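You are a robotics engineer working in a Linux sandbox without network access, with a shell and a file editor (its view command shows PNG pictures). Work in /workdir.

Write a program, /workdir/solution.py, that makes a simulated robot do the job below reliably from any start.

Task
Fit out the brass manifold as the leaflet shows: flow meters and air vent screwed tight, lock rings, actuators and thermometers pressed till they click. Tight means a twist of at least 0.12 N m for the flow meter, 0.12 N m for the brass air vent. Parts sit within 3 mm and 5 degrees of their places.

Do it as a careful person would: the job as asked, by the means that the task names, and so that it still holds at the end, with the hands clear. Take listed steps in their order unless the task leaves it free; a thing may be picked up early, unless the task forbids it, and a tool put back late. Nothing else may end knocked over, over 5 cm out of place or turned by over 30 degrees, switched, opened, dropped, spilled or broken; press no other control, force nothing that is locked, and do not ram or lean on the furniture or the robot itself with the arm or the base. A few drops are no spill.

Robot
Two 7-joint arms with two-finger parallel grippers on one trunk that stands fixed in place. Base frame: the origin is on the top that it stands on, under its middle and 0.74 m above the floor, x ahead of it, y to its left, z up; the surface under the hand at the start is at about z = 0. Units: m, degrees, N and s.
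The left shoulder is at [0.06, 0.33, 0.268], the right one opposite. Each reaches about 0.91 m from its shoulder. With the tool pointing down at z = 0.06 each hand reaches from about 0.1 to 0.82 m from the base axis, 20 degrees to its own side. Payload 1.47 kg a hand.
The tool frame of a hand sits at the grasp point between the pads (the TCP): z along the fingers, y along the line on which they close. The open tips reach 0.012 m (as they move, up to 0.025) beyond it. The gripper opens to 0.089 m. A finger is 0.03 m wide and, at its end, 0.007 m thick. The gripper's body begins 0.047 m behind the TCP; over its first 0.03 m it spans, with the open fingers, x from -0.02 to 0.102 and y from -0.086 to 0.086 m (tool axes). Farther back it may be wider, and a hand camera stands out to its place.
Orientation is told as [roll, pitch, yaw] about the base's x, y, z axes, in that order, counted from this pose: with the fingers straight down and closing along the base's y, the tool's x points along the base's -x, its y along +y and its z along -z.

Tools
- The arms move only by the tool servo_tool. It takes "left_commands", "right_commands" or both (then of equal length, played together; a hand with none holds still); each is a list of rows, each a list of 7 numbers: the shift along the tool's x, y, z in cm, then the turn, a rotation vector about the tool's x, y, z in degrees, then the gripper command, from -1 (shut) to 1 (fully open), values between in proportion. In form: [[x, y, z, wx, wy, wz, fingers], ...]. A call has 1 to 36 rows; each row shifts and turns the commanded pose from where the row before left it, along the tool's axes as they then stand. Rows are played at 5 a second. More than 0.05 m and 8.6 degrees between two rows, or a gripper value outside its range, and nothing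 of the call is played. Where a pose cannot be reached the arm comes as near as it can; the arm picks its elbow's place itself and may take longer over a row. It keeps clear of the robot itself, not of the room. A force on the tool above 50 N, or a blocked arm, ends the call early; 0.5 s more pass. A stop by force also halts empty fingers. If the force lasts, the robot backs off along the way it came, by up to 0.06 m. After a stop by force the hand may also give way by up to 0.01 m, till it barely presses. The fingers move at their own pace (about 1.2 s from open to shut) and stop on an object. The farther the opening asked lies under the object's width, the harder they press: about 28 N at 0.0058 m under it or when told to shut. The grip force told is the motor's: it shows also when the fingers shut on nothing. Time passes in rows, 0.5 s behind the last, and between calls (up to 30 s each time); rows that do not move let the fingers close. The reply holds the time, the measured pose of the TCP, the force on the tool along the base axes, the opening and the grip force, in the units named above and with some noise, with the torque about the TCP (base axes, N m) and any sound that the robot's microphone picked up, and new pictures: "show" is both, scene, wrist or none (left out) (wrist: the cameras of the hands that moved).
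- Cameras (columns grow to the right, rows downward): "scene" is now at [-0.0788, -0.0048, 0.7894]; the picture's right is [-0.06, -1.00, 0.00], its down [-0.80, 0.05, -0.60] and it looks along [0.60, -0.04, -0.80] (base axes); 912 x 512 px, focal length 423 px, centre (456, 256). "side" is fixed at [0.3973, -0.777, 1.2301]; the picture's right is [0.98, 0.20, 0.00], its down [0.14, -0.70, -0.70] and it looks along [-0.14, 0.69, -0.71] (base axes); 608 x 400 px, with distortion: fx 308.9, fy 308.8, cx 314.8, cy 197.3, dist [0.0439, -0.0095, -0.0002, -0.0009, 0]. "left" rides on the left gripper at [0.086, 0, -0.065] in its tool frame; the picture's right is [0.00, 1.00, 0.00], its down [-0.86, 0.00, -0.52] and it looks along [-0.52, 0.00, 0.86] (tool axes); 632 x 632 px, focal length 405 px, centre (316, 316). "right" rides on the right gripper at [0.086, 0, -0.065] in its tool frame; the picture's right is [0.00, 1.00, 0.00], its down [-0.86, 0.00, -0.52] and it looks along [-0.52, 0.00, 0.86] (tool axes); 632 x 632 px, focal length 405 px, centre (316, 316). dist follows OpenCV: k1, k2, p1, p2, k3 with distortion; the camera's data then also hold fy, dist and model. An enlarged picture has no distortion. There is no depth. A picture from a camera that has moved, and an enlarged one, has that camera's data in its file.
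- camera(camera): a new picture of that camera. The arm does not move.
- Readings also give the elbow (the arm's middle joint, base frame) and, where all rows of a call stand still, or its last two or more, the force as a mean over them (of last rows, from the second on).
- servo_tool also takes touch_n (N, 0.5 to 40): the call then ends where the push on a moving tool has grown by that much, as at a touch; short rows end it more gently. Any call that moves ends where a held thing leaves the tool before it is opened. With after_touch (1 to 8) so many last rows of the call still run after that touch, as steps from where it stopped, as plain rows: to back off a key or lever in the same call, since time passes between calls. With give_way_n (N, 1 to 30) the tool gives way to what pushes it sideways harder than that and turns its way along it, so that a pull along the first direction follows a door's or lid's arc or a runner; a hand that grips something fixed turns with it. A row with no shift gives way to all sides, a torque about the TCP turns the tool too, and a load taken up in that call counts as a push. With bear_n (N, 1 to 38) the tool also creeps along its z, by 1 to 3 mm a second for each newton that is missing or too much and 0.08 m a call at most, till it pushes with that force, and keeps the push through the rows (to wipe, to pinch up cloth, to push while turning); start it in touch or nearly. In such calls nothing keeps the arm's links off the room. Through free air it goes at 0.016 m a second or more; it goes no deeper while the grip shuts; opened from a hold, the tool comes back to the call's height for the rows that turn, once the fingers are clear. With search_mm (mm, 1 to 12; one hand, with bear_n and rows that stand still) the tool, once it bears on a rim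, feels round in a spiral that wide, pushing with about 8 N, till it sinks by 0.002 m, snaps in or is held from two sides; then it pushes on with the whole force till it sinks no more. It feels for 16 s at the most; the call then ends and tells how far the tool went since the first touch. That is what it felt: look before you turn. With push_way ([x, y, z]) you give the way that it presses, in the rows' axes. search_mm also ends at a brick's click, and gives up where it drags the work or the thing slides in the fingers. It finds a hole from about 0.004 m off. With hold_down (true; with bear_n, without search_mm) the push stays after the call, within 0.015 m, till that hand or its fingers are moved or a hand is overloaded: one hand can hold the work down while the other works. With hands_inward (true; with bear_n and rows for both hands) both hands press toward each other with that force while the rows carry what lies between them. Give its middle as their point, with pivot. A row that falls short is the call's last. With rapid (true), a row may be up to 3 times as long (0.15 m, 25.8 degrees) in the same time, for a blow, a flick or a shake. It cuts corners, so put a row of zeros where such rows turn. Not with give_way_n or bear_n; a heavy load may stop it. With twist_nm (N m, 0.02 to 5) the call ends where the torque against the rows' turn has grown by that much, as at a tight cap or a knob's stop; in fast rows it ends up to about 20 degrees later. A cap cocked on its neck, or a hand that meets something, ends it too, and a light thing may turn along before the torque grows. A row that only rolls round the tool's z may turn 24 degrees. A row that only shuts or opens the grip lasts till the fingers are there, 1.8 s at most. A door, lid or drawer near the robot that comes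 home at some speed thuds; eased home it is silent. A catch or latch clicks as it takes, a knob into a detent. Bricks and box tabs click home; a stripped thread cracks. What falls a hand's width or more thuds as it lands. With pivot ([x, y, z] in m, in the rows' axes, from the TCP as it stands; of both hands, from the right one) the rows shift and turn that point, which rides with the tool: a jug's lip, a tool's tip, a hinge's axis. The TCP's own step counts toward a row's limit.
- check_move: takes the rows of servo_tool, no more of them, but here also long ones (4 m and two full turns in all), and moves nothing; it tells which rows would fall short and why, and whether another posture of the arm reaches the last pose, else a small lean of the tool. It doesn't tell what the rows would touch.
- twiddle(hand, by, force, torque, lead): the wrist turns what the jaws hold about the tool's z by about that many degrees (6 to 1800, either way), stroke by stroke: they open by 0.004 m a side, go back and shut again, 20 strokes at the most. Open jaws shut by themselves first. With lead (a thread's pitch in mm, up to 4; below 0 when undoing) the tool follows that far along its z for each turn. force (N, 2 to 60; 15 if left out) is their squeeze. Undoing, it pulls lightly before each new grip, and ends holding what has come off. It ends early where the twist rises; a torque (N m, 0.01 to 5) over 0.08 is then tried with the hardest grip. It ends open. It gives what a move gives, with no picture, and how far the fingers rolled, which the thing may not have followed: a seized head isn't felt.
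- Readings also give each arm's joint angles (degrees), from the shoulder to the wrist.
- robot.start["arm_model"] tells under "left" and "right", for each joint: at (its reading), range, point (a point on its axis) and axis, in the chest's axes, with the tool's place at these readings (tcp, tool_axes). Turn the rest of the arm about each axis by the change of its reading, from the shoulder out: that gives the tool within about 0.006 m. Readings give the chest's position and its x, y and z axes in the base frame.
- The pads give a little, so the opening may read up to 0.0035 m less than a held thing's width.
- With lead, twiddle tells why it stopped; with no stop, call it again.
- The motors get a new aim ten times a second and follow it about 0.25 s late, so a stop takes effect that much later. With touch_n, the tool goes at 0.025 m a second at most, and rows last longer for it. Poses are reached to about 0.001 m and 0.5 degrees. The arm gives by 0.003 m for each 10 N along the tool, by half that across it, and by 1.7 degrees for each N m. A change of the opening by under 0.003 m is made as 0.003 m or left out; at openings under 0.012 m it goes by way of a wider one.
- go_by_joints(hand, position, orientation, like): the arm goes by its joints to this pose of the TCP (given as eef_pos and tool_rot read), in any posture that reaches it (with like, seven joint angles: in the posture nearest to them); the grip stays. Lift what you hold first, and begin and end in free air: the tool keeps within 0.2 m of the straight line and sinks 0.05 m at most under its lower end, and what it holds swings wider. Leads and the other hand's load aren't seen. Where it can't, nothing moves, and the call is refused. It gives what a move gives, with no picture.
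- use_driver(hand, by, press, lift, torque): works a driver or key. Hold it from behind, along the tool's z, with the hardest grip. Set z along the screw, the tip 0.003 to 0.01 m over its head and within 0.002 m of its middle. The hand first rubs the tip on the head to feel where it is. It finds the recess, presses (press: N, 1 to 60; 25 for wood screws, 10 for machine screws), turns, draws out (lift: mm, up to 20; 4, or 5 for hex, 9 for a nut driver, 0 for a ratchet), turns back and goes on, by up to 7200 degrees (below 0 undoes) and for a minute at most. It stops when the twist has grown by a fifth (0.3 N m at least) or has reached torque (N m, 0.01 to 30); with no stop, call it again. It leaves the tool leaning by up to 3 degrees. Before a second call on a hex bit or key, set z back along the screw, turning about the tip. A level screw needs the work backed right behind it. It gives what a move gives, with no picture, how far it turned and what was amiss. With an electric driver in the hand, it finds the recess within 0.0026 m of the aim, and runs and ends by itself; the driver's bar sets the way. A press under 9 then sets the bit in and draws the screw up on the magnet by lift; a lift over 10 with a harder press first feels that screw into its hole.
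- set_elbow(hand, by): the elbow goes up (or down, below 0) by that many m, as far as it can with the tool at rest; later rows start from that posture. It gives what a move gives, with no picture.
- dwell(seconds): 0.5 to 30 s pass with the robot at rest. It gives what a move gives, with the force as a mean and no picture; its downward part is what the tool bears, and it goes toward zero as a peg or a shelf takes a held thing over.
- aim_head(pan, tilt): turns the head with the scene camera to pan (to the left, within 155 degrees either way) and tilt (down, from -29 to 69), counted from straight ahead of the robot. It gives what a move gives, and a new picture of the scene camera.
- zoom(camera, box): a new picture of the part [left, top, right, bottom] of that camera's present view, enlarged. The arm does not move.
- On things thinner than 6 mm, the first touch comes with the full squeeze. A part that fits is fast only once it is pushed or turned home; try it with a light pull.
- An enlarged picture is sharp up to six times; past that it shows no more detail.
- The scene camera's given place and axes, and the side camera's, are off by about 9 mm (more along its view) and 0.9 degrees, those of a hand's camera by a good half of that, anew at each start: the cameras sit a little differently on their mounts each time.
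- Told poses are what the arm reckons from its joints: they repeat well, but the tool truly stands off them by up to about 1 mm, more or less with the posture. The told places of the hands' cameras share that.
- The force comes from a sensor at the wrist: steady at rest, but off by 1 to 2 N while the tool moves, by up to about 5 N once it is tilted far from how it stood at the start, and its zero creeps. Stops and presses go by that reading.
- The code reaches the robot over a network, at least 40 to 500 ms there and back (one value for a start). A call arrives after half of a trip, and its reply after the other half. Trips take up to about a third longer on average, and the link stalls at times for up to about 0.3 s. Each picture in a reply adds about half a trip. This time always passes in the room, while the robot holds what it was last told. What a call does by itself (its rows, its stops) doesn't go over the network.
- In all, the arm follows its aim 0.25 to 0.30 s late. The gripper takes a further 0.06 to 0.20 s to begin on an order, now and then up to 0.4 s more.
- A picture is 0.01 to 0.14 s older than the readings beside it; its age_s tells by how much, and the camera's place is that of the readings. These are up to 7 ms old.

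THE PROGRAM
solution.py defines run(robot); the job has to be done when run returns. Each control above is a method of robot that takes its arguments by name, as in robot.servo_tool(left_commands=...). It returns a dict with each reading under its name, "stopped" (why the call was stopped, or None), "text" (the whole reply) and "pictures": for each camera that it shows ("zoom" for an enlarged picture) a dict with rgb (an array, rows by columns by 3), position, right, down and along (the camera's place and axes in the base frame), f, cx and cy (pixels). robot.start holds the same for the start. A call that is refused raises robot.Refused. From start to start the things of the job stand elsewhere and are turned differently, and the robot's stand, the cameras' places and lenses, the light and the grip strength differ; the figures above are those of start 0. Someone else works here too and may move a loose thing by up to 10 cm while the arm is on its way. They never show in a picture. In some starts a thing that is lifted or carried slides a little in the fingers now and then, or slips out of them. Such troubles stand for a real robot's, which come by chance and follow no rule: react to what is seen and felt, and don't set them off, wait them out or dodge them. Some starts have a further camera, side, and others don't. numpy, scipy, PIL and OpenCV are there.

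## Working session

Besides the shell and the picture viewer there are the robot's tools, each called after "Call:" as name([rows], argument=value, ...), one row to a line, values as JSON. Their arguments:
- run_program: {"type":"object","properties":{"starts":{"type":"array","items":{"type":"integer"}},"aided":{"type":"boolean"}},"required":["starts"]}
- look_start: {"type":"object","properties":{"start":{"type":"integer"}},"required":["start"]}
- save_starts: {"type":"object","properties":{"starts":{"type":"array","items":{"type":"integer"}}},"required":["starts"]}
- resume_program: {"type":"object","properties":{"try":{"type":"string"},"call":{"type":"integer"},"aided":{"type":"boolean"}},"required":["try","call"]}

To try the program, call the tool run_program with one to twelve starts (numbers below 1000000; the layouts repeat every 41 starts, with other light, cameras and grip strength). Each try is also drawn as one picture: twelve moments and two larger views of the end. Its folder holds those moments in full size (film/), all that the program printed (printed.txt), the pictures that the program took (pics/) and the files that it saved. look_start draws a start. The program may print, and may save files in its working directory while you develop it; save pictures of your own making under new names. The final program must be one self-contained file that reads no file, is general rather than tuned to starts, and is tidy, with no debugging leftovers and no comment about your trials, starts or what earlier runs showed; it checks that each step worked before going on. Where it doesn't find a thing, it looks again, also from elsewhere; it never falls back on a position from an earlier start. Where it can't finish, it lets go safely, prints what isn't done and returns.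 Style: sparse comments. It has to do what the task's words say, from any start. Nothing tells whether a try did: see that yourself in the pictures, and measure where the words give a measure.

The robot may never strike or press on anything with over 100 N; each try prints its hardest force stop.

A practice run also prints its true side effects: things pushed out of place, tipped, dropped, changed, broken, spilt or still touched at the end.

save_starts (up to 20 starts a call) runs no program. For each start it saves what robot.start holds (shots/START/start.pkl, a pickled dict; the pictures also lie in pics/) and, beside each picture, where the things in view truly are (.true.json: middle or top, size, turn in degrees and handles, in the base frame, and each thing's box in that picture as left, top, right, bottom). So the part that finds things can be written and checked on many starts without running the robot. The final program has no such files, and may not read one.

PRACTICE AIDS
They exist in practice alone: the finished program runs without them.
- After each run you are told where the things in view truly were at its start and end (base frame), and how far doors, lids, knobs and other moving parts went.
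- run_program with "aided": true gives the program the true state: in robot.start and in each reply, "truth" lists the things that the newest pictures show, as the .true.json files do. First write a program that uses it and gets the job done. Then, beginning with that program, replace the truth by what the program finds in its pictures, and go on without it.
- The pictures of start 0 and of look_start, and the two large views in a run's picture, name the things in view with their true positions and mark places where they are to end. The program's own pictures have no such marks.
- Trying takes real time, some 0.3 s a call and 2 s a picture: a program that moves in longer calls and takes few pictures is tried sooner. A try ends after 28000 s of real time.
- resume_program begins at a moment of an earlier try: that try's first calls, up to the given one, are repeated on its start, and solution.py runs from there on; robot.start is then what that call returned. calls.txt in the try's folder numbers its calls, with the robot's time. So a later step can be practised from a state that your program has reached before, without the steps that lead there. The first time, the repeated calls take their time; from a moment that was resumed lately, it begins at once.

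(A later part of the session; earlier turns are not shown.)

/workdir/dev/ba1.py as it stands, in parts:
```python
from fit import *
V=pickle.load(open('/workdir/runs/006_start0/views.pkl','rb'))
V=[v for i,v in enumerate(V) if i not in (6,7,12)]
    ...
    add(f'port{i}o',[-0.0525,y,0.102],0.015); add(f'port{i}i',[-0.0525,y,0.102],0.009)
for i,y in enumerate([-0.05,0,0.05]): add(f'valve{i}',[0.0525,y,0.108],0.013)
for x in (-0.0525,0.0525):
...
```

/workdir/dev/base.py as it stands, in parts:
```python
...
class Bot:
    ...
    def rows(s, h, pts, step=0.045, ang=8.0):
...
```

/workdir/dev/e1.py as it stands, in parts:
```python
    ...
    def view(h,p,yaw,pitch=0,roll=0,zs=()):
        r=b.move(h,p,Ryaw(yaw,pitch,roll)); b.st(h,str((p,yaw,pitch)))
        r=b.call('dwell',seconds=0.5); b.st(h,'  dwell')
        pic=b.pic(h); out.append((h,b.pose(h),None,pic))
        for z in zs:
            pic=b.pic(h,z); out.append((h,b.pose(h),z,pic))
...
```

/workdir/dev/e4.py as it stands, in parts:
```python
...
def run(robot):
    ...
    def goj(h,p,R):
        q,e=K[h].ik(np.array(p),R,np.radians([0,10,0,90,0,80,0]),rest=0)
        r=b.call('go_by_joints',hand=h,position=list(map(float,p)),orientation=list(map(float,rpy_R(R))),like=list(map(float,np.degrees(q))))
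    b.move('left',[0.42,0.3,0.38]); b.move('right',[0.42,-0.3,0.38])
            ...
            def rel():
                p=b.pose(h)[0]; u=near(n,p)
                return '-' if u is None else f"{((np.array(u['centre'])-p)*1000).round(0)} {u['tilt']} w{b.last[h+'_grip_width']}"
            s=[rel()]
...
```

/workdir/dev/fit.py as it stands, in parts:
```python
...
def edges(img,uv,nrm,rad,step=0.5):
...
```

```bash
cd /workdir; mkdir -p src; cat > src/a_geom.py <<'E'
"""Fits out the brass manifold: flow meters, lock rings, air vent, actuators and thermometers."""
import itertools

import cv2
import numpy as np
from scipy.spatial.transform import Rotation

HANDS = ('left', 'right')
UP = np.array([0.0, 0.0, 1.0])
DOWNWARD = np.diag([-1.0, 1.0, -1.0])


# ---------------------------------------------------------------- geometry

def unit(v):
    return v / np.maximum(np.linalg.norm(v, axis=-1, keepdims=True), 1e-9)


def turn(vector):
    return cv2.Rodrigues(np.array(vector, float))[0]


def turn_of(matrix):
    return Rotation.from_matrix(matrix).as_rotvec()


def angle_between(a, b):
    return np.degrees(np.arccos(np.clip(unit(a) @ unit(b), -1, 1)))


class Frame:
    def __init__(self, p=(0, 0, 0), R=np.eye(3)):
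        self.p, self.R = np.array(p, float), np.array(R, float)

    def __call__(self, points):
        return np.asarray(points) @ self.R.T + self.p

    def __mul__(self, other):
        return Frame(self(other.p), self.R @ other.R)

    def local(self, points):
        return (np.asarray(points) - self.p) @ self.R

    def inverse(self):
        return Frame(-self.p @ self.R, self.R.T)

    def shifted(self, by):
        return Frame(self.p + by, self.R)

    def nudged(self, x):
        """Shifted by x[:3] and turned by x[3:6] about its origin, both in the outer axes."""
        return Frame(self.p + x[:3], turn(x[3:6]) @ self.R)

    @property
    def axis(self):
        return self.R[:, 2]


class Box:
    def __init__(self, xs, ys, zs):
        self.lo, self.hi = np.sort(np.array([xs, ys, zs], float)).T / 1000
        self.middle = (self.lo + self.hi) / 2
        self.size = np.linalg.norm(self.hi - self.middle)

    def distance(self, points):
        d = np.abs(points - self.middle) - (self.hi - self.middle)
        return np.linalg.norm(np.maximum(d, 0), axis=-1) + np.minimum(d.max(-1), 0)

    def hull(self, step):
        ticks = [np.linspace(a, b, int((b - a) / step) + 2) for a, b in zip(self.lo, self.hi)]
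        points = np.stack(np.meshgrid(*ticks), -1).reshape(-1, 3)
        return points[self.distance(points) > -1e-6]


class Lathe:
    """A round body. Rows are (z, radius, paint up to the next row) in mm, from the foot round to the top."""

    def __init__(self, *rows, soft=()):
        self.profile = np.array([row[:2] for row in rows], float) / 1000
        self.paint = [row[2] for row in rows[:-1]]
        self.sharp = [i for i, row in enumerate(rows) if i not in soft and row[1] > 0 and row[:2] != rows[0][:2] or i == 0 and row[1] > 0]
        self.height, self.radius = self.profile.max(0)
        self.middle = UP * (self.height + self.profile[:, 0].min()) / 2
        self.size = np.hypot(self.height - self.middle[2], self.radius)

    def distance(self, points):
        z, r = points[..., 2], np.hypot(points[..., 0], points[..., 1])
        nearest, inside = np.inf, False
        for (z0, r0), (z1, r1) in zip(self.profile, self.profile[1:]):
            t = np.clip(((z - z0) * (z1 - z0) + (r - r0) * (r1 - r0)) / ((z1 - z0) ** 2 + (r1 - r0) ** 2), 0, 1)
            nearest = np.minimum(nearest, np.hypot(z - z0 - t * (z1 - z0), r - r0 - t * (r1 - r0)))
            if z0 != z1:
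                inside = inside ^ (((z > z0) != (z > z1)) & (r < r0 + t * (r1 - r0)))
        return np.where(inside, -nearest, nearest)

    def skin(self, step):
        """Points on the surface, their normals and their paints."""
        points, normals, paints = [], [], []
        for a, b, paint in zip(self.profile, self.profile[1:], self.paint):
            n = max(1, round(np.linalg.norm(b - a) / step))
            dz, dr = unit(b - a)
            for z, r in a + np.outer((np.arange(n) + 0.5) / n, b - a):
                out = spokes(max(6, round(2 * np.pi * r / step)))
                points.append(r * out + z * UP)
                normals.append(dz * out - dr * UP)
                paints += [paint] * len(out)
        return np.vstack(points), np.vstack(normals), np.array(paints)

    def hull(self, step):
        return np.vstack([self.skin(step)[0]] + [r * spokes(24) + z * UP for z, r in self.profile])

    def shows(self, points, eye):
        steps = np.r_[0.0015, 0.003:2 * self.size:0.003]
        rays = points[:, None] + steps[:, None] * unit(eye - points)[:, None]
        return self.distance(rays).min(1) > -0.0003

    def outline(self, eye, step=0.002):
        """Points and tangents of the rims and silhouette lines that show from the eye."""
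        points, tangents = [], []
        for z, r in self.profile[self.sharp]:
            out = spokes(max(16, round(2 * np.pi * r / step)))
            points.append(r * out + z * UP)
            tangents.append(np.cross(UP, out))
        away, bearing = max(np.hypot(*eye[:2]), 1e-6), np.arctan2(eye[1], eye[0])
        for (z0, r0), (z1, r1) in zip(self.profile, self.profile[1:]):
            if z1 - z0 < 0.0015:
                continue
            cosine = (r0 + (r1 - r0) / (z1 - z0) * (eye[2] - z0)) / away
            n = max(1, round((z1 - z0) / step))
            for side in (-1, 1) if abs(cosine) < 0.9 else ():
                a = bearing + side * np.arccos(cosine)
                out = np.array([np.cos(a), np.sin(a), 0])
                line = (r1 - r0) * out + (z1 - z0) * UP
                points.append(r0 * out + z0 * UP + np.outer((np.arange(n) + 0.5) / n, line))
                tangents.append(np.tile(unit(line), (n, 1)))
        points, tangents = np.vstack(points), np.vstack(tangents)
        keep = self.shows(points, eye)
        return points[keep], tangents[keep]


def spokes(n):
    a = (np.arange(n) + 0.5) * 2 * np.pi / n
    return np.stack([np.cos(a), np.sin(a), 0 * a], 1)


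def gap(points, solids, limit=0.03):
    """Distance from each point to the nearest of the (shape, frame) solids, up to the limit."""
    flat = points.reshape(-1, 3)
    best = np.full(len(flat), limit)
    for shape, frame in solids:
        d = flat - frame(shape.middle)
        near = np.flatnonzero(np.einsum('ij,ij->i', d, d) < (shape.size + limit) ** 2)
        if len(near):
            best[near] = np.minimum(best[near], shape.distance(frame.local(flat[near])))
    return best.reshape(points.shape[:-1])


E
cat > dev/overlay.py <<'E'
import pickle,cv2,numpy as np,sys
V=pickle.load(open('/workdir/runs/007_start0/views.pkl','rb')); W=pickle.load(open('/workdir/runs/008_start3/views.pkl','rb'))
def crop(v,x,y,s,z): 
    return cv2.resize(v[3]['rgb'][y:y+s,x:x+s,::-1],(z,z),interpolation=cv2.INTER_CUBIC)
ims=[crop(V[32],0,390,130,480),crop(W[7],200,320,260,480),crop(W[4],470,100,162,480),crop(W[9],220,110,170,480),crop(W[8],230,210,130,480),crop(V[16],250,280,140,480),crop(W[12],200,180,220,480),crop(W[1],240,370,262,480)]
cv2.imwrite('/workdir/v/a.png',np.vstack([np.hstack(ims[:4]),np.hstack(ims[4:])]))
E
python3 dev/overlay.py
```

```text
(no output)
```

View /workdir/v/a.png

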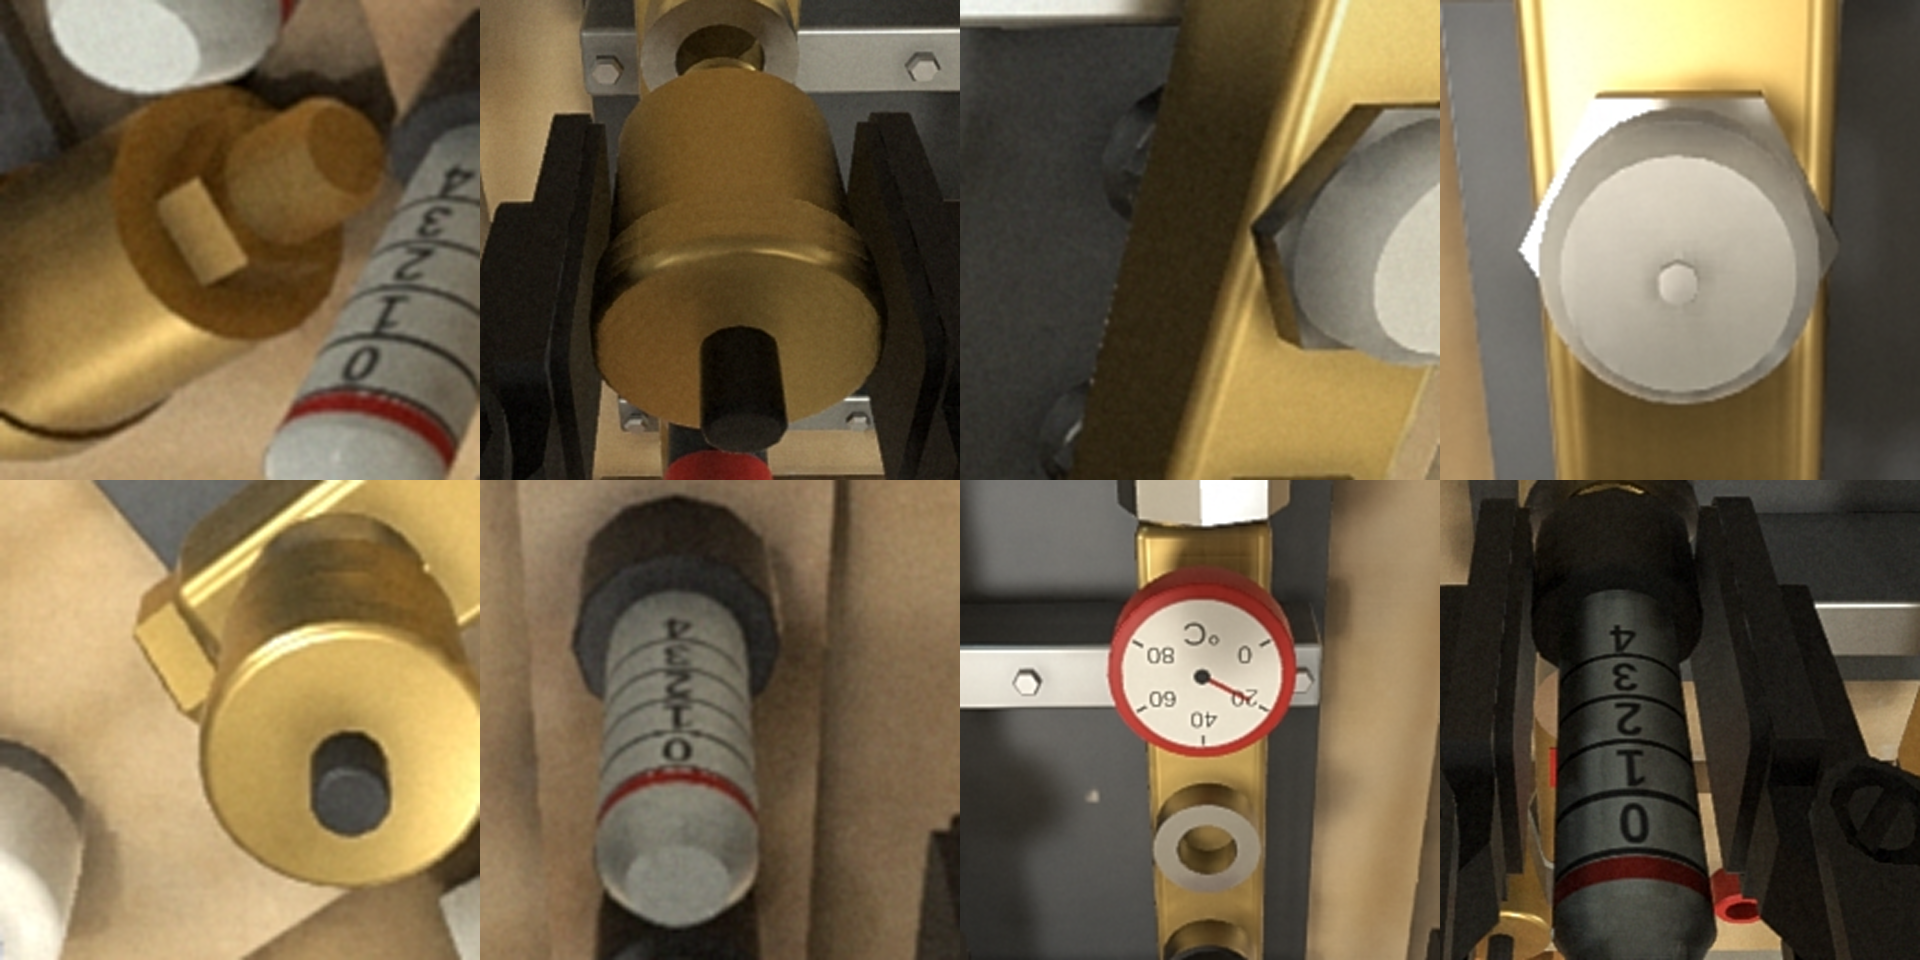

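```bash
cd /workdir; cat > src/c_view.py <<'E'
# ---------------------------------------------------------------- pictures

class View:
    """A picture with its camera's frame, and the solids that may hide things in it."""

    def __init__(self, picture, camera=None, blockers=()):
        self.rgb = picture['rgb']
        self.focal = np.array([picture['f'], picture.get('fy', picture['f'])])
        self.centre = np.array([picture['cx'], picture['cy']]) - 0.5
        self.camera = camera or camera_frame(picture)
        self.blockers = list(blockers)
        self.image = cv2.GaussianBlur(self.rgb.astype('f4'), (0, 0), 0.7)
        self.size = np.array(self.rgb.shape[1::-1])
        self.edge_maps = {}

    def lens(self, points):
        return self.centre + self.focal * points[..., :2] / np.maximum(points[..., 2:], 1e-3)

    def pixels(self, points):
        return self.lens(self.camera.local(points))

    def on_level(self, pixel, z):
        ray = self.camera.R @ np.r_[(pixel - self.centre) / self.focal, 1]
        return self.camera.p + ray * (z - self.camera.p[2]) / min(ray[2], -1e-3)

    def shows(self, points, solids=()):
        uv = self.pixels(points)
        keep = np.all((uv > 4) & (uv < self.size - 5), -1)
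        ways = self.camera.p - points[keep]
        if len(ways):
            steps = np.arange(0.002, min(np.linalg.norm(ways, axis=1).min(), 0.4) - 0.03, 0.003)
            rays = points[keep][:, None] + steps[:, None] * unit(ways)[:, None]
            keep[keep] = gap(rays, self.blockers + list(solids), 0.001).min(1, initial=1) > 0
        return keep

    def sample(self, image, uv, *layer):
        u, v = np.moveaxis(np.clip(np.rint(uv), 0, self.size - 1).astype(int), -1, 0)
        return image[(v, u, *layer)]

    def edge_map(self, spread):
        """For eight directions, how plainly an edge runs across that direction near each pixel."""
        if spread not in self.edge_maps:
            image = cv2.GaussianBlur(np.log(self.image + 20), (0, 0), 0.7)
            gx, gy = (cv2.Sobel(image, -1, *d, scale=1 / 8) for d in ((1, 0), (0, 1)))
            xx, xy, yy = (cv2.transform(g, np.ones((1, 3), 'f4')) for g in (gx * gx, gx * gy, gy * gy))
            layers = []
            for a in np.arange(8) * np.pi / 4:
                lead = (xx - yy) * float(np.cos(a)) + xy * float(2 * np.sin(a))
                strength = np.sqrt(np.maximum(2 * lead - (xx + yy), 0))
                layer = strength ** 2 / (strength ** 2 + 0.05 ** 2)
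                if spread:
                    layer = cv2.GaussianBlur(cv2.dilate(layer, np.ones((2 * spread + 1,) * 2)), (0, 0), spread)
                layers.append(layer)
            self.edge_maps[spread] = np.dstack(layers)
        return self.edge_maps[spread]

    def edge_score(self, uv, normals, spread=0):
        bins = np.rint(np.arctan2(normals[:, 1], normals[:, 0]) * 8 / np.pi).astype(int) % 8
        return self.sample(self.edge_map(spread), uv, bins).mean(-1)

    def edges_near(self, uv, normals, reach):
        """Offset along each normal to the strongest edge nearby, and a weight for it."""
        t = np.arange(-reach - 1, reach + 1.01, 0.5)
        along = normals[:, ::-1] * [-1, 1]
        profile = 0
        for side in (-1, 0, 1):
            at = (uv[:, None] + t[:, None] * normals[:, None] + side * along[:, None]).astype('f4')
            profile = profile + cv2.remap(self.image, at, None, cv2.INTER_LINEAR, borderMode=cv2.BORDER_REPLICATE) / 3
        slope = np.linalg.norm(profile[:, 2:] - profile[:, :-2], axis=2)
        before, here, after = slope[:, :-2], slope[:, 1:-1], slope[:, 2:]
        t = t[2:-2]
        peaks = np.where((here > before) & (here >= after), here * np.exp(-(t / reach) ** 2), 0)
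        pick = np.arange(len(uv)), peaks.argmax(1)
        bend = np.minimum(before[pick] - 2 * here[pick] + after[pick], -1e-6)
        contrast = (here[pick] / (profile.mean((1, 2)) + 20)) ** 2
        weight = np.where(peaks[pick] > 0, contrast / (contrast + 0.08 ** 2), 0)
        return t[pick[1]] + np.clip(0.25 * (before[pick] - after[pick]) / bend, -0.5, 0.5), weight


def camera_frame(picture):
    axes = np.array([picture['right'], picture['down'], picture['along']], float).T
    return Frame(picture['position'], Rotation.from_matrix(axes).as_matrix())


class Sighting:
    """A shape in one view. place(x) gives the shape's frame in the camera's axes for the unknowns x."""

    def __init__(self, view, shape, place, solids=()):
        self.view, self.shape, self.place, self.solids = view, shape, place, solids

    def trace(self, x):
        frame = self.place(x)
        points, tangents = self.shape.outline(frame.inverse().p)
        keep = self.view.shows((self.view.camera * frame)(points), self.solids)
        self.points, self.tangents = points[keep], tangents[keep]

    def project(self, x):
        """Pixels of the traced outline, its normals there, and the pixels' slopes by the unknowns."""
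        lens, frame = self.view.lens, self.place(x)
        uv = lens(frame(self.points))
        normals = unit(lens(frame(self.points + 1e-4 * self.tangents)) - uv)[:, ::-1] * [1, -1]
        slopes = [(lens(self.place(x + d)(self.points)) - uv) / 1e-5 for d in np.eye(len(x)) * 1e-5]
        return uv, normals, np.stack(slopes, -1)

    def scan(self, x, offsets, spread):
        """The best of x + offsets by the edges in the picture."""
        self.trace(x)
        if len(self.points) < 20:
            return x
        uv, normals, slopes = self.project(x)
        scores = [self.view.edge_score(uv + np.einsum('pij,kj->kpi', slopes, batch), normals, spread)
                  for batch in np.array_split(offsets, len(offsets) // 2000 + 1)]
        return x + offsets[np.concatenate(scores).argmax()]

    def score(self, x):
        """The share of the outline that lies on edges."""
        if len(self.points) < 20:
            return 0.0
        offset, weight = self.view.edges_near(*self.project(x)[:2], 2)
        return float(np.mean(weight * np.exp(-(offset / 1.2) ** 2)))


def grid(*spans):
    """All combinations of steps over the given (half width, step) spans."""
    ticks = [np.arange(-round(half / step), round(half / step) + 1) * step for half, step in spans]
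    return np.stack(np.meshgrid(*ticks), -1).reshape(-1, len(spans))


def refine(sightings, x, sigma, reaches=(4, 3, 2, 2)):
    """Robust least squares on the outlines' edges, with a prior of zero +- sigma on the unknowns."""
    prior = np.diag(1 / np.square(sigma))
    for sighting in sightings:
        sighting.trace(x)
    for reach in reaches:
        rows, misses, weights = [np.zeros((0, len(x)))], [[]], [[]]
        for sighting in sightings:
            if len(sighting.points):
                uv, normals, slopes = sighting.project(x)
                offset, weight = sighting.view.edges_near(uv, normals, reach)
                rows.append(np.einsum('pi,pij->pj', normals, slopes))
                misses.append(offset)
                weights.append(weight)
        A, b, w = np.vstack(rows), np.concatenate(misses), np.concatenate(weights)
        step = np.zeros(len(x))
        for scale in np.geomspace(reach, reach / 4, 5):
            B = A.T * w / (1 + ((b - A @ step) / scale) ** 2) / 2
            step = np.linalg.solve(B @ A + prior, B @ b - prior @ x)
        x = x + step
    return x


E
cat > src/b_kit.py <<'E'
# ---------------------------------------------------------------- the kit, in the axes of its board

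PORT = Lathe((-9, 15, 'brass'), (0, 15, 'any'), (0, 8.3, 'brass'), (-9, 8.3, None), soft=(0, 3))
VALVE = Lathe((-8, 14, 'white'), (-3, 14, 'white'), (0, 11.5, 'white'), (0, 0, None), soft=(0,))
WELL = Lathe((-16, 11, 'brass'), (0, 11, 'brass'), (0, 4.3, 'brass'), (-16, 4.3, None), soft=(0, 3))
METER = Lathe((0, 0, 'brass'), (0, 7.5, 'brass'), (11.5, 7.5, 'black'), (11.5, 12.8, 'black'), (27.5, 12.8, 'black'),
              (27.5, 8, 'grey'), (59, 8, 'red'), (61, 8, 'grey'), (64, 8, 'grey'), (69, 5, 'grey'), (69, 0, None), soft=(8,))
RING = Lathe((0, 8.5, 'red'), (0, 13.5, 'red'), (14, 13.5, 'red'), (14, 8.5, 'red'), (0, 8.5, None))
VENT = Lathe((0, 0, 'brass'), (0, 7.5, 'brass'), (11.5, 7.5, 'brass'), (11.5, 11, 'brass'), (17, 11, 'brass'),
             (17, 18, 'brass'), (46, 18, 'brass'), (46, 19, 'brass'), (52, 19, 'brass'), (54, 4, 'black'),
             (63, 4, 'black'), (63, 0, None), soft=(2, 3, 4, 6, 7))
ACTUATOR = Lathe((0, 0, 'any'), (0, 21, 'any'), (14, 21.2, 'white'), (45, 21.5, 'white'), (48.5, 19, 'white'),
                 (51, 10, 'blue'), (54, 10, 'blue'), (54, 0, None), soft=(3, 4))


def thermometer(paint):
    return Lathe((0, 0, 'any'), (0, 3.8, 'any'), (18, 3.8, paint), (18, 20.5, paint), (32, 20.5, paint),
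                 (32, 17.2, 'white'), (32, 0, None), soft=(2,))


E
cat > dev/lib.py <<'E'
import pickle,json,sys,glob,time
for _f in sorted(glob.glob('/workdir/src/[a-y]_*.py')): exec(compile(open(_f).read(),_f,'exec'))
np.set_printoptions(precision=4, suppress=True, linewidth=200)
def R_rpy(rpy): return Rotation.from_euler('xyz', rpy, degrees=True).as_matrix() @ DOWNWARD
def draw(view,uvs,sc=1,box=None):
    im=cv2.resize(view.rgb[...,::-1],None,fx=sc,fy=sc,interpolation=cv2.INTER_CUBIC)
    for uv in uvs:
        for u,v in (uv+0.5)*sc-0.5: cv2.circle(im,(int(u*16),int(v*16)),12,(0,255,0),-1,cv2.LINE_AA,4)
    if box is not None:
        x,y,s=[int(k*sc) for k in box]; x=min(max(x,0),im.shape[1]-s); y=min(max(y,0),im.shape[0]-s); im=im[y:y+s,x:x+s]
    return im
def sheet(ims,n,name='/workdir/v/a.png',size=None):
    if size: ims=[cv2.resize(i,size if isinstance(size,tuple) else (size,size),interpolation=cv2.INTER_AREA) for i in ims]
    ims=list(ims)
    while len(ims)%n: ims.append(ims[0]*0)
    cv2.imwrite(name,np.vstack([np.hstack(ims[i:i+n]) for i in range(0,len(ims),n)]))
E
cat > dev/geo1.py <<'E'
exec(open('/workdir/dev/lib.py').read())
from scipy.optimize import least_squares
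from scipy.sparse import lil_matrix
th=np.radians(31.15)
EYE=Frame([0.086,0,-0.065],np.array([[0,1,0],[-np.cos(th),0,-np.sin(th)],[-np.sin(th),0,np.cos(th)]]).T)
def fingers(w):
    h=500*w; t=1000*(0.012+0.055*(np.sqrt(1-(0.645-(0.089-w)/0.11)**2)-0.7643)); out=[]
    for s in(-1,1): out+=[Box((-17,17),(s*(h-1),s*(h+9)),(t-46,t+1)),Box((-12,12),(s*h,s*(h+17)),(t-46,t-7)),Box((-16,16),(s*(h-1),s*(h+45)),(t-110,t-42))]
    return out
V=pickle.load(open('/workdir/runs/007_start0/views.pkl','rb')); W=pickle.load(open('/workdir/runs/008_start3/views.pkl','rb')); U=pickle.load(open('/workdir/runs/006_start0/views.pkl','rb'))
SH=dict(port=PORT,valve=VALVE,well=WELL,meter=METER,ring=RING,vent=VENT,act=ACTUATOR,th=thermometer('red'))
O={}
for i,y in enumerate([-0.05,0,0.05,0.115]): O[f'port{i}']=('port',[-0.055,y,0.102])
for i,y in enumerate([-0.05,0,0.05]): O[f'valve{i}']=('valve',[0.055,y,0.108])
for i,x in enumerate((-0.055,0.055)): O[f'well{i}']=('well',[x,-0.116,0.109])
for i,x in enumerate((-0.03,0.03,0.09)): O[f'meter{i}']=('meter',[x,-0.23,0.015])
O['vent']=('vent',[-0.09,-0.23,0.015])
for i,x in enumerate((-0.05,0.015,0.08)): O[f'ring{i}']=('ring',[x,-0.305,0.012])
for i,x in enumerate((-0.075,0.005,0.085)): O[f'act{i}']=('act',[x,0.225,0.012])
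for i,x in enumerate((-0.01,0.07)): O[f'th{i}']=('th',[x,0.315,0.020])
man=[k for k in O if k[:4] in('port','valv','well')]; alln=list(O)
sets=[(v,'0'+v[0],0.089,alln) for i,v in enumerate(U) if v[2] is None]+[(V[i],'0'+V[i][0],0.089,alln) for i in range(16)]
sets+=[(V[i],'0'+V[i][0],V[i][5][V[i][0]+'_grip_width'],[k for k in alln if k not in ex]) for i,ex in((16,()),(17,()),(24,('meter1',)),(25,('meter1',)),(32,('vent','meter1')),(33,('vent','meter1')),(40,()),(41,()),(48,('act1',)),(49,('act1',)))]
BARS=[(Box((x-15,x+15),(-150,135),(61,92)),Frame([0.47,0,0])) for x in(-55,55)]+[(Box((-120,120),(-250,-210),(12,25)),Frame([0.47,0,0])),(Box((-40,100),(300,330),(12,37)),Frame([0.47,0,0]))]
P={}
for k,s in SH.items(): P['s'+k]=s.profile.ravel().copy()
for k,(s,p) in O.items(): P['o'+k]=np.array(p)+[0.47,0,0]
P['e0right']=np.array([.003,-.001,-.0044,-.0115,.009,-.012]); P['e0left']=np.zeros(6)
for i in range(len(sets)): P[f'v{i}']=np.zeros(3)
P0={k:v.copy() for k,v in P.items()}
import os
if os.path.exists('/tmp/geo1.pkl'):
    for k,v in pickle.load(open('/tmp/geo1.pkl','rb')).items():
        if k in P and (k[0]!='s' or k[1:] not in sys.argv[2:]) and len(v)==len(P[k]): P[k]=v
views=[View(v[3]) for v,*_ in sets]
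def cam(i,P): 
    v,e,w,_=sets[i]; return Frame(v[1][0]+P[f'v{i}'],v[1][1])*EYE.nudged(P['e'+e])
if not os.path.exists('/tmp/geo1.pkl'):
    ss=[]
    for i,(v,e,w,ns) in enumerate(sets):
        if e=='0left' and i>=len(sets)-18:
            views[i].camera=cam(i,P)
            for n in ns:
                ss.append(Sighting(views[i],SH[O[n][0]],lambda x,v=v,n=n:(Frame(*v[1])*EYE.nudged(x)).inverse()*Frame(P['o'+n])))
    P['e0left']=refine(ss,np.zeros(6),[.01]*3+[.02]*3,(14,14,10,10,8,6,4,3)); print(P['e0left'])
for reach in eval(sys.argv[1]):
    obs=[]
    for k,s in SH.items(): s.profile=P['s'+k].reshape(-1,2)
    for i,(v,e,w,ns) in enumerate(sets):
        vw=views[i]; vw.camera=cam(i,P); vw.blockers=[(b,Frame(*v[1])) for b in fingers(w)]+BARS
        for n in ns:
            sh=SH[O[n][0]]; F=Frame(P['o'+n])
            if np.linalg.norm(F.p-vw.camera.p)>0.33: continue
            sg=Sighting(vw,sh,lambda x:vw.camera.inverse()*F,[(SH[O[m][0]],Frame(P['o'+m])) for m in ns if m!=n]); sg.trace(0)
            if len(sg.points)<15: continue
            uv,nr,_=sg.project(np.zeros(1)); off,wt=vw.edges_near(uv,nr,reach)
            zr=np.c_[sg.points[:,2],np.hypot(*sg.points[:,:2].T)]; a,b=sh.profile[:-1],sh.profile[1:]
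            t=np.clip(((zr[:,None]-a)*(b-a)).sum(2)/((b-a)**2).sum(1),0,1); d=np.linalg.norm(zr[:,None]-a-t[...,None]*(b-a),axis=2); j=d.argmin(1); f=t[np.arange(len(j)),j]
            obs.append((i,n,j,f,unit(sg.points*[1,1,0]),uv+off[:,None]*nr,nr,np.sqrt(wt),uv))
    keys=list(P); idx={}; c=0
    for k in keys: idx[k]=np.arange(c,c+len(P[k])); c+=len(P[k])
    sig={}
    for k in keys:
        sig[k]={'s':np.ones(len(P[k]))*.002,'o':np.ones(3)*(.003 if k[1:] in man else .0002),'e':np.array([.01]*3+[.02]*3),'v':np.ones(3)*.0005}[k[0]]
        if k[0]=='s':
            sig[k][P0[k]==0]=1e-6
    S=np.concatenate([sig[k] for k in keys]); X0=np.concatenate([P0[k] if k[0]!='e' else 0*P0[k] for k in keys])
    def r1(o,P):
        i,n,j,f,d,tg,nr,wt,_=o; pr=P['s'+O[n][0]].reshape(-1,2); zr=pr[j]*(1-f[:,None])+pr[j+1]*f[:,None]
        return ((views[i].lens(cam(i,P).local(P['o'+n]+d*zr[:,1:]+UP*zr[:,:1]))-tg)*nr).sum(1)
    H=[];
    for o in obs:
        r=r1(o,P); ks=['s'+O[o[1]][0],'o'+o[1],'e'+sets[o[0]][1],f'v{o[0]}']; J=[]
        for k in ks:
            for m in range(len(P[k])):
                P[k][m]+=1e-6; J.append((r1(o,P)-r)/1e-6); P[k][m]-=1e-6
        H.append((r,np.array(J).T,np.concatenate([idx[k] for k in ks]),o[7]**2))
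    X=np.concatenate([P[k] for k in keys]); st=0*X
    for scale in np.geomspace(reach,reach/4,6):
        A=np.diag(1/S**2); b=-(X-X0)/S**2
        for r,J,ix,w in H:
            B=J.T*w/(1+((r+J@st[ix])/scale)**2)/4; A[np.ix_(ix,ix)]+=B@J; b[ix]-=B@r
        st=np.linalg.solve(A,b)
    for k in keys: P[k]=(X+st)[idx[k]]
    print(reach,np.median(np.abs(np.concatenate([r[w>0.5] for r,_,_,w in H]))),flush=True)
pickle.dump(P,open('/tmp/geo1.pkl','wb'))
for k in P:
    if k[0]=='s': print(k,[tuple(map(float,r)) for r in (P[k].reshape(-1,2)*1000).round(1)])
    elif k[0]=='e': print(k,P[k])
    elif k[0]=='o' and k[1:] in man: print(k,((P[k]-[.47,0,0])*1000).round(2))
print('view shifts',(np.std([P[k] for k in P if k[0]=='v'],0)*1000).round(2))
n=len(sets)
sheet([draw(views[i],[o[8] for o in obs if o[0]==i],2,b) for i,b in((n-26,(150,30,320)),(n-9,(150,290,320)),(n-7,(150,220,320)),(n-5,(150,220,320)),(n-3,(150,220,320)),(n-1,(150,220,320)))],3)
E
rm -f /tmp/geo1.pkl; time python3 dev/geo1.py "[6,5,4,3,2,2]"
```

```text
[ 0.005  -0.0016 -0.0017  0.0004  0.0099 -0.0101]
6 1.4498541317879157
5 0.39343087375170327
4 0.3098594397305099
3 0.2618582397698149
2 0.22363522648800557
2 0.2020947411655789
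sport [(-10.1, 12.6), (-0.0, 15.0), (0.0, 8.3), (-9.0, 8.3)]
svalve [(-12.1, 14.0), (-3.4, 14.1), (0.0, 11.5), (0.0, 0.0)]
swell [(-16.0, 10.9), (-0.0, 11.0), (0.0, 4.5), (-16.0, 4.3)]
smeter [(0.0, 0.0), (0.0, 7.5), (11.5, 7.5), (10.9, 12.4), (26.6, 12.6), (27.8, 8.3), (61.1, 8.2), (61.1, 8.2), (65.5, 7.9), (69.4, 5.0), (69.0, 0.0)]
sring [(0.0, 9.6), (-0.0, 13.2), (13.1, 13.4), (14.2, 8.6), (0.0, 8.5)]
svent [(0.0, 0.0), (0.0, 7.5), (11.5, 7.5), (11.5, 11.0), (17.0, 11.0), (17.8, 17.4), (46.0, 17.4), (46.0, 19.0), (52.6, 17.9), (53.3, 4.7), (62.8, 4.7), (63.0, 0.0)]
sact [(0.0, 0.0), (0.0, 20.6), (14.4, 21.5), (45.3, 21.5), (48.6, 19.2), (50.9, 9.9), (53.1, 10.1), (54.0, 0.0)]
sth [(0.0, 0.0), (0.0, 3.8), (18.0, 3.8), (20.4, 20.3), (33.0, 17.1), (33.0, 17.1), (32.0, 0.0)]
oport0 [-55.19 -49.59 101.38]
oport1 [-55.16   0.39 101.47]
oport2 [-55.15  50.37 101.57]
oport3 [-55.06 116.28 101.72]
ovalve0 [ 54.8  -49.61 107.54]
ovalve1 [ 54.81   0.39 107.67]
ovalve2 [ 54.8   50.36 107.8 ]
owell0 [ -55.25 -115.64  109.19]
owell1 [  54.81 -115.65  109.29]
e0right [ 0.0044 -0.0009 -0.0041 -0.0155  0.009  -0.0077]
e0left [ 0.0052 -0.0016 -0.0016  0.0006  0.0086 -0.01  ]
view shifts [0.27 0.58 0.28]
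real	0m14.409s
user	0m13.854s
sys	0m0.500s
```

View /workdir/v/a.png

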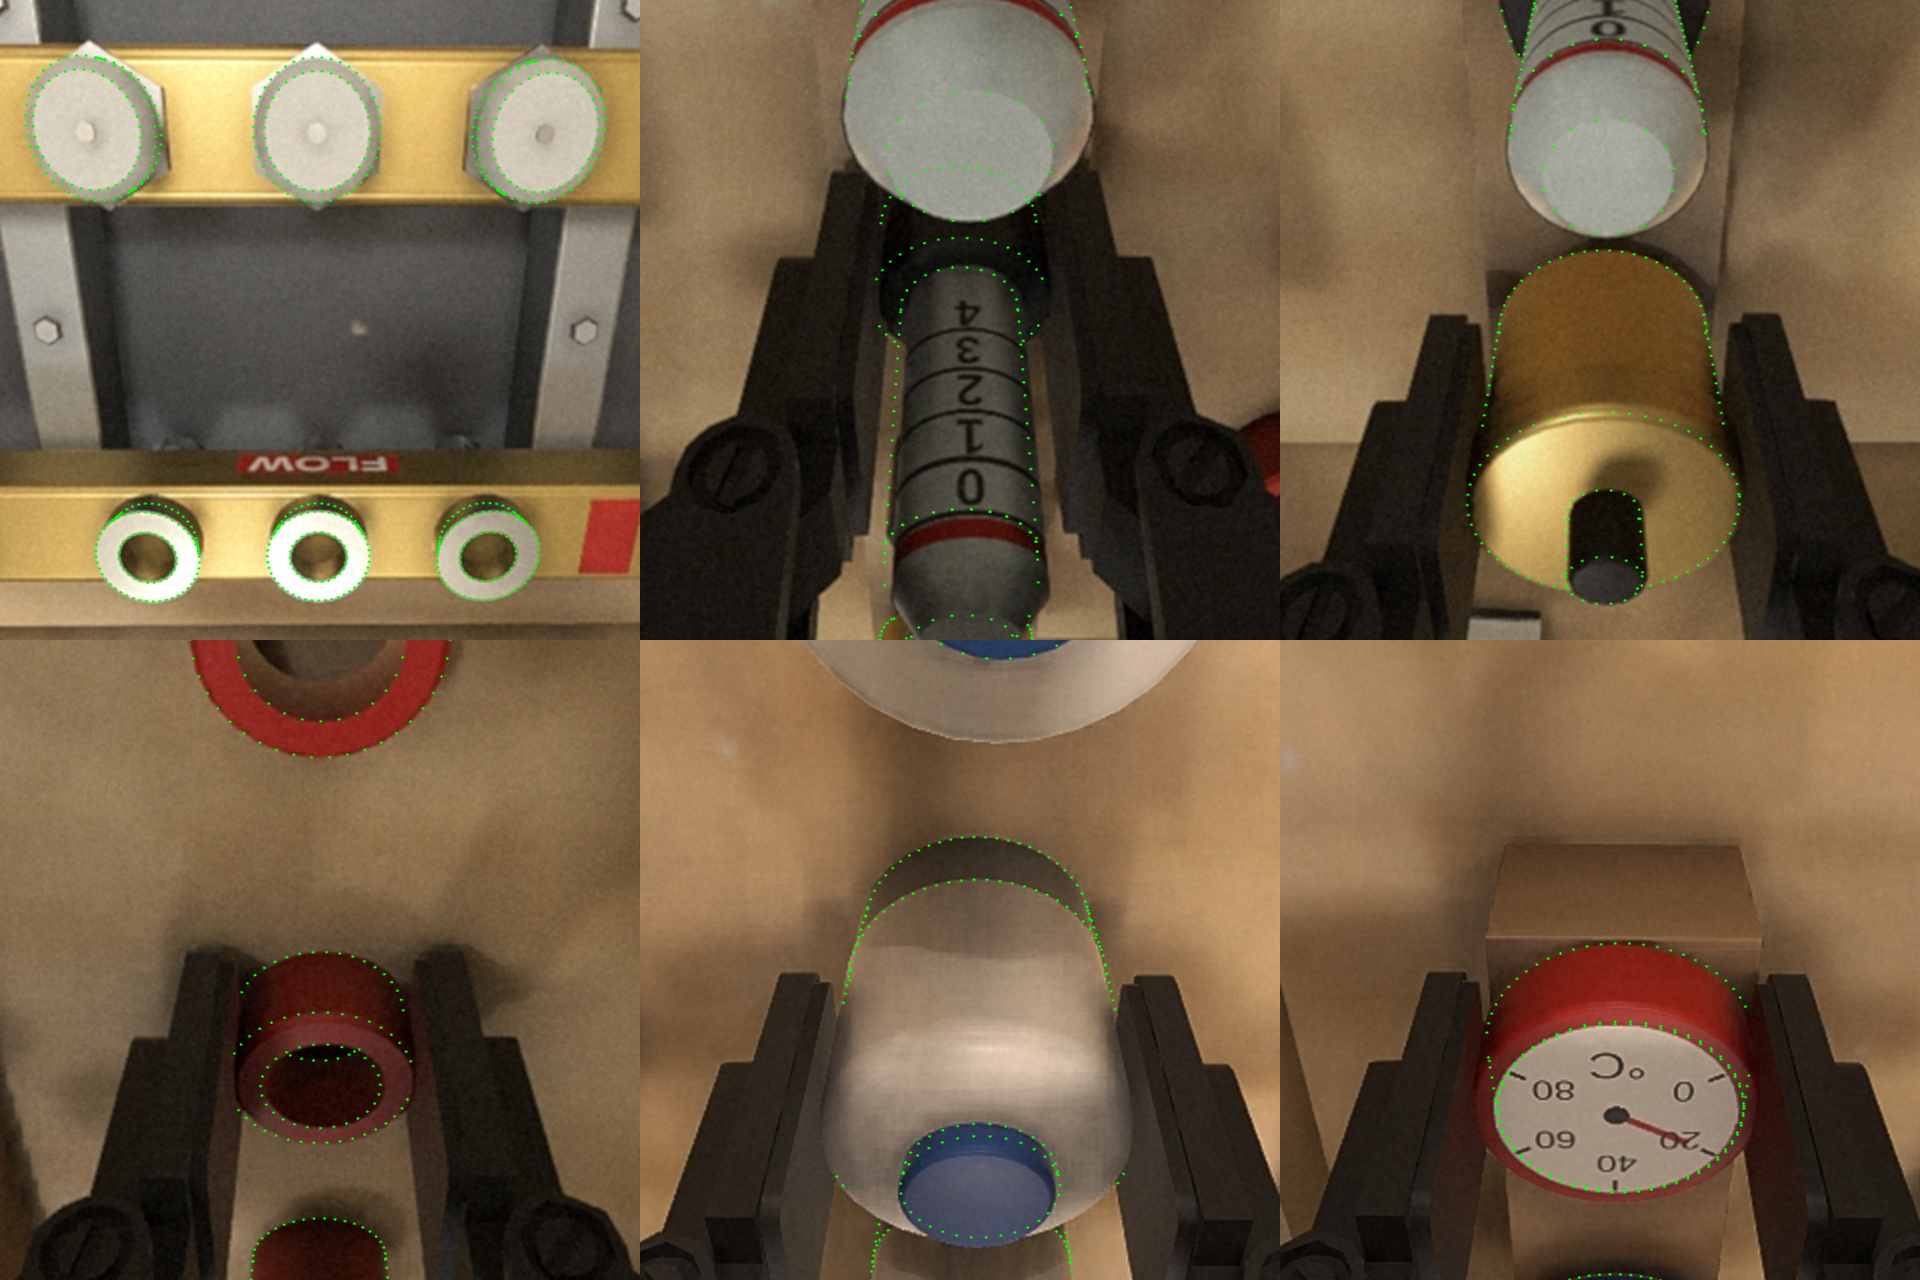

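```bash
cd /workdir; python3 - <<'E'
s=open('src/a_geom.py').read()
s=s.replace("""        self.sharp = [i for i, row in enumerate(rows) if i not in soft and row[1] > 0 and row[:2] != rows[0][:2] or i == 0 and row[1] > 0]
""","""        self.soft = soft
""")
s=s.replace("""        for z, r in self.profile[self.sharp]:
            out = spokes(max(16, round(2 * np.pi * r / step)))
            points.append(r * out + z * UP)
            tangents.append(np.cross(UP, out))
""","""        slopes = np.diff(self.profile, axis=0)
        for i, (z, r) in enumerate(self.profile[:-1]):
            out = spokes(max(16, round(2 * np.pi * r / step)))
            if i in self.soft or r == 0:
                facing = [dz * (out @ eye - r) - dr * (eye[2] - z) > 0 for dz, dr in slopes[[max(i - 1, 0), i]]]
                out = out[facing[0] != facing[1]]
            points.append(r * out + z * UP)
            tangents.append(out[:, [1, 0, 2]] * [-1, 1, 0])
""")
open('src/a_geom.py','w').write(s)
E
cat > src/b_kit.py <<'E'
# ---------------------------------------------------------------- the kit, in the axes of its board

PORT = Lathe((-9, 15, 'brass'), (0, 15, 'any'), (0, 8.3, 'brass'), (-9, 8.3, None), soft=(0,))
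VALVE = Lathe((-9, 14, 'white'), (-3.4, 14, 'white'), (0, 11.5, 'white'), (0, 0, None), soft=(0,))
WELL = Lathe((-16, 11, 'brass'), (0, 11, 'brass'), (0, 4.5, 'brass'), (-16, 4.5, None), soft=(0,))
METER = Lathe((0, 0, 'brass'), (0, 7.5, 'brass'), (11.5, 7.5, 'black'), (11.5, 12.7, 'black'), (27.5, 12.7, 'black'),
              (27.5, 8.1, 'grey'), (60.5, 8.1, 'red'), (62.5, 8.1, 'grey'), (66, 8.1, 'grey'), (69.4, 5, 'grey'), (69.4, 0, None), soft=(8,))
RING = Lathe((0, 8.6, 'red'), (0, 13.4, 'red'), (14, 13.4, 'red'), (14, 8.6, 'red'), (0, 8.6, None))
VENT = Lathe((0, 0, 'brass'), (0, 7.5, 'brass'), (11.5, 7.5, 'brass'), (11.5, 11, 'brass'), (17.8, 11, 'brass'),
             (17.8, 17.4, 'brass'), (46, 17.4, 'brass'), (46, 18.8, 'brass'), (51, 18.8, 'brass'), (52.8, 17, 'brass'), (53.3, 4.7, 'black'),
             (63, 4.7, 'black'), (63, 0, None), soft=(2, 3, 4, 6, 7, 8, 9))
ACTUATOR = Lathe((0, 0, 'any'), (0, 20.8, 'any'), (14.4, 21.3, 'white'), (44, 21.5, 'white'), (48.5, 19, 'white'),
                 (50.9, 10, 'blue'), (53.6, 10, 'blue'), (53.6, 0, None), soft=(3, 4))


def thermometer(paint):
    return Lathe((0, 0, 'any'), (0, 3.8, 'any'), (18, 3.8, paint), (18, 18.5, paint), (20, 20.4, paint), (31, 20.4, paint), (32.5, 19, paint),
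                 (32.5, 17.1, 'white'), (32.5, 0, None), soft=(2, 3, 4, 5, 6))


E
sed -i "s/np.ones(len(P\[k\]))\*.002/np.ones(len(P[k]))*.0004/" dev/geo1.py; time python3 dev/geo1.py "[2,2,1.5,1.5]" meter ring vent act th port valve well
```

```text
2 0.2689700052142342
2 0.19698201119904532
1.5 0.18974624574178112
1.5 0.18780815601351275
sport [(-8.9, 14.2), (-0.0, 15.0), (0.0, 8.3), (-9.0, 8.3)]
svalve [(-9.0, 14.0), (-3.3, 14.1), (-0.0, 11.5), (0.0, 0.0)]
swell [(-16.0, 10.9), (-0.0, 11.0), (0.0, 4.5), (-16.0, 4.5)]
smeter [(0.0, 0.0), (0.0, 7.5), (11.5, 7.5), (11.3, 12.6), (26.9, 12.6), (27.6, 8.3), (60.9, 8.2), (63.4, 8.1), (65.7, 7.8), (69.3, 5.0), (69.4, 0.0)]
sring [(0.0, 9.3), (-0.0, 13.3), (13.0, 13.4), (14.1, 8.6), (0.0, 8.6)]
svent [(0.0, 0.0), (0.0, 7.5), (11.5, 7.5), (11.5, 11.0), (17.8, 11.0), (17.8, 17.4), (46.0, 17.4), (45.9, 18.8), (50.9, 18.4), (53.1, 17.3), (53.2, 4.7), (62.8, 4.7), (63.0, 0.0)]
sact [(0.0, 0.0), (0.0, 20.7), (14.2, 21.5), (44.6, 21.4), (48.3, 19.0), (50.8, 10.0), (53.9, 9.9), (53.6, 0.0)]
sth [(0.0, 0.0), (0.0, 3.8), (18.0, 3.8), (17.9, 18.6), (20.0, 20.3), (31.6, 20.4), (32.2, 18.8), (32.7, 17.1), (32.5, 0.0)]
oport0 [-55.21 -49.56 101.23]
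oport1 [-55.17   0.43 101.31]
oport2 [-55.16  50.4  101.41]
oport3 [-55.07 116.32 101.55]
ovalve0 [ 54.77 -49.59 107.38]
ovalve1 [ 54.79   0.4  107.51]
ovalve2 [ 54.79  50.38 107.62]
owell0 [ -55.28 -115.61  109.06]
owell1 [  54.78 -115.63  109.17]
e0right [ 0.0044 -0.0009 -0.004  -0.0156  0.0091 -0.0076]
e0left [ 0.0052 -0.0017 -0.0013  0.0001  0.0086 -0.01  ]
view shifts [0.26 0.57 0.27]
real	0m8.407s
user	0m8.160s
sys	0m0.335s
```

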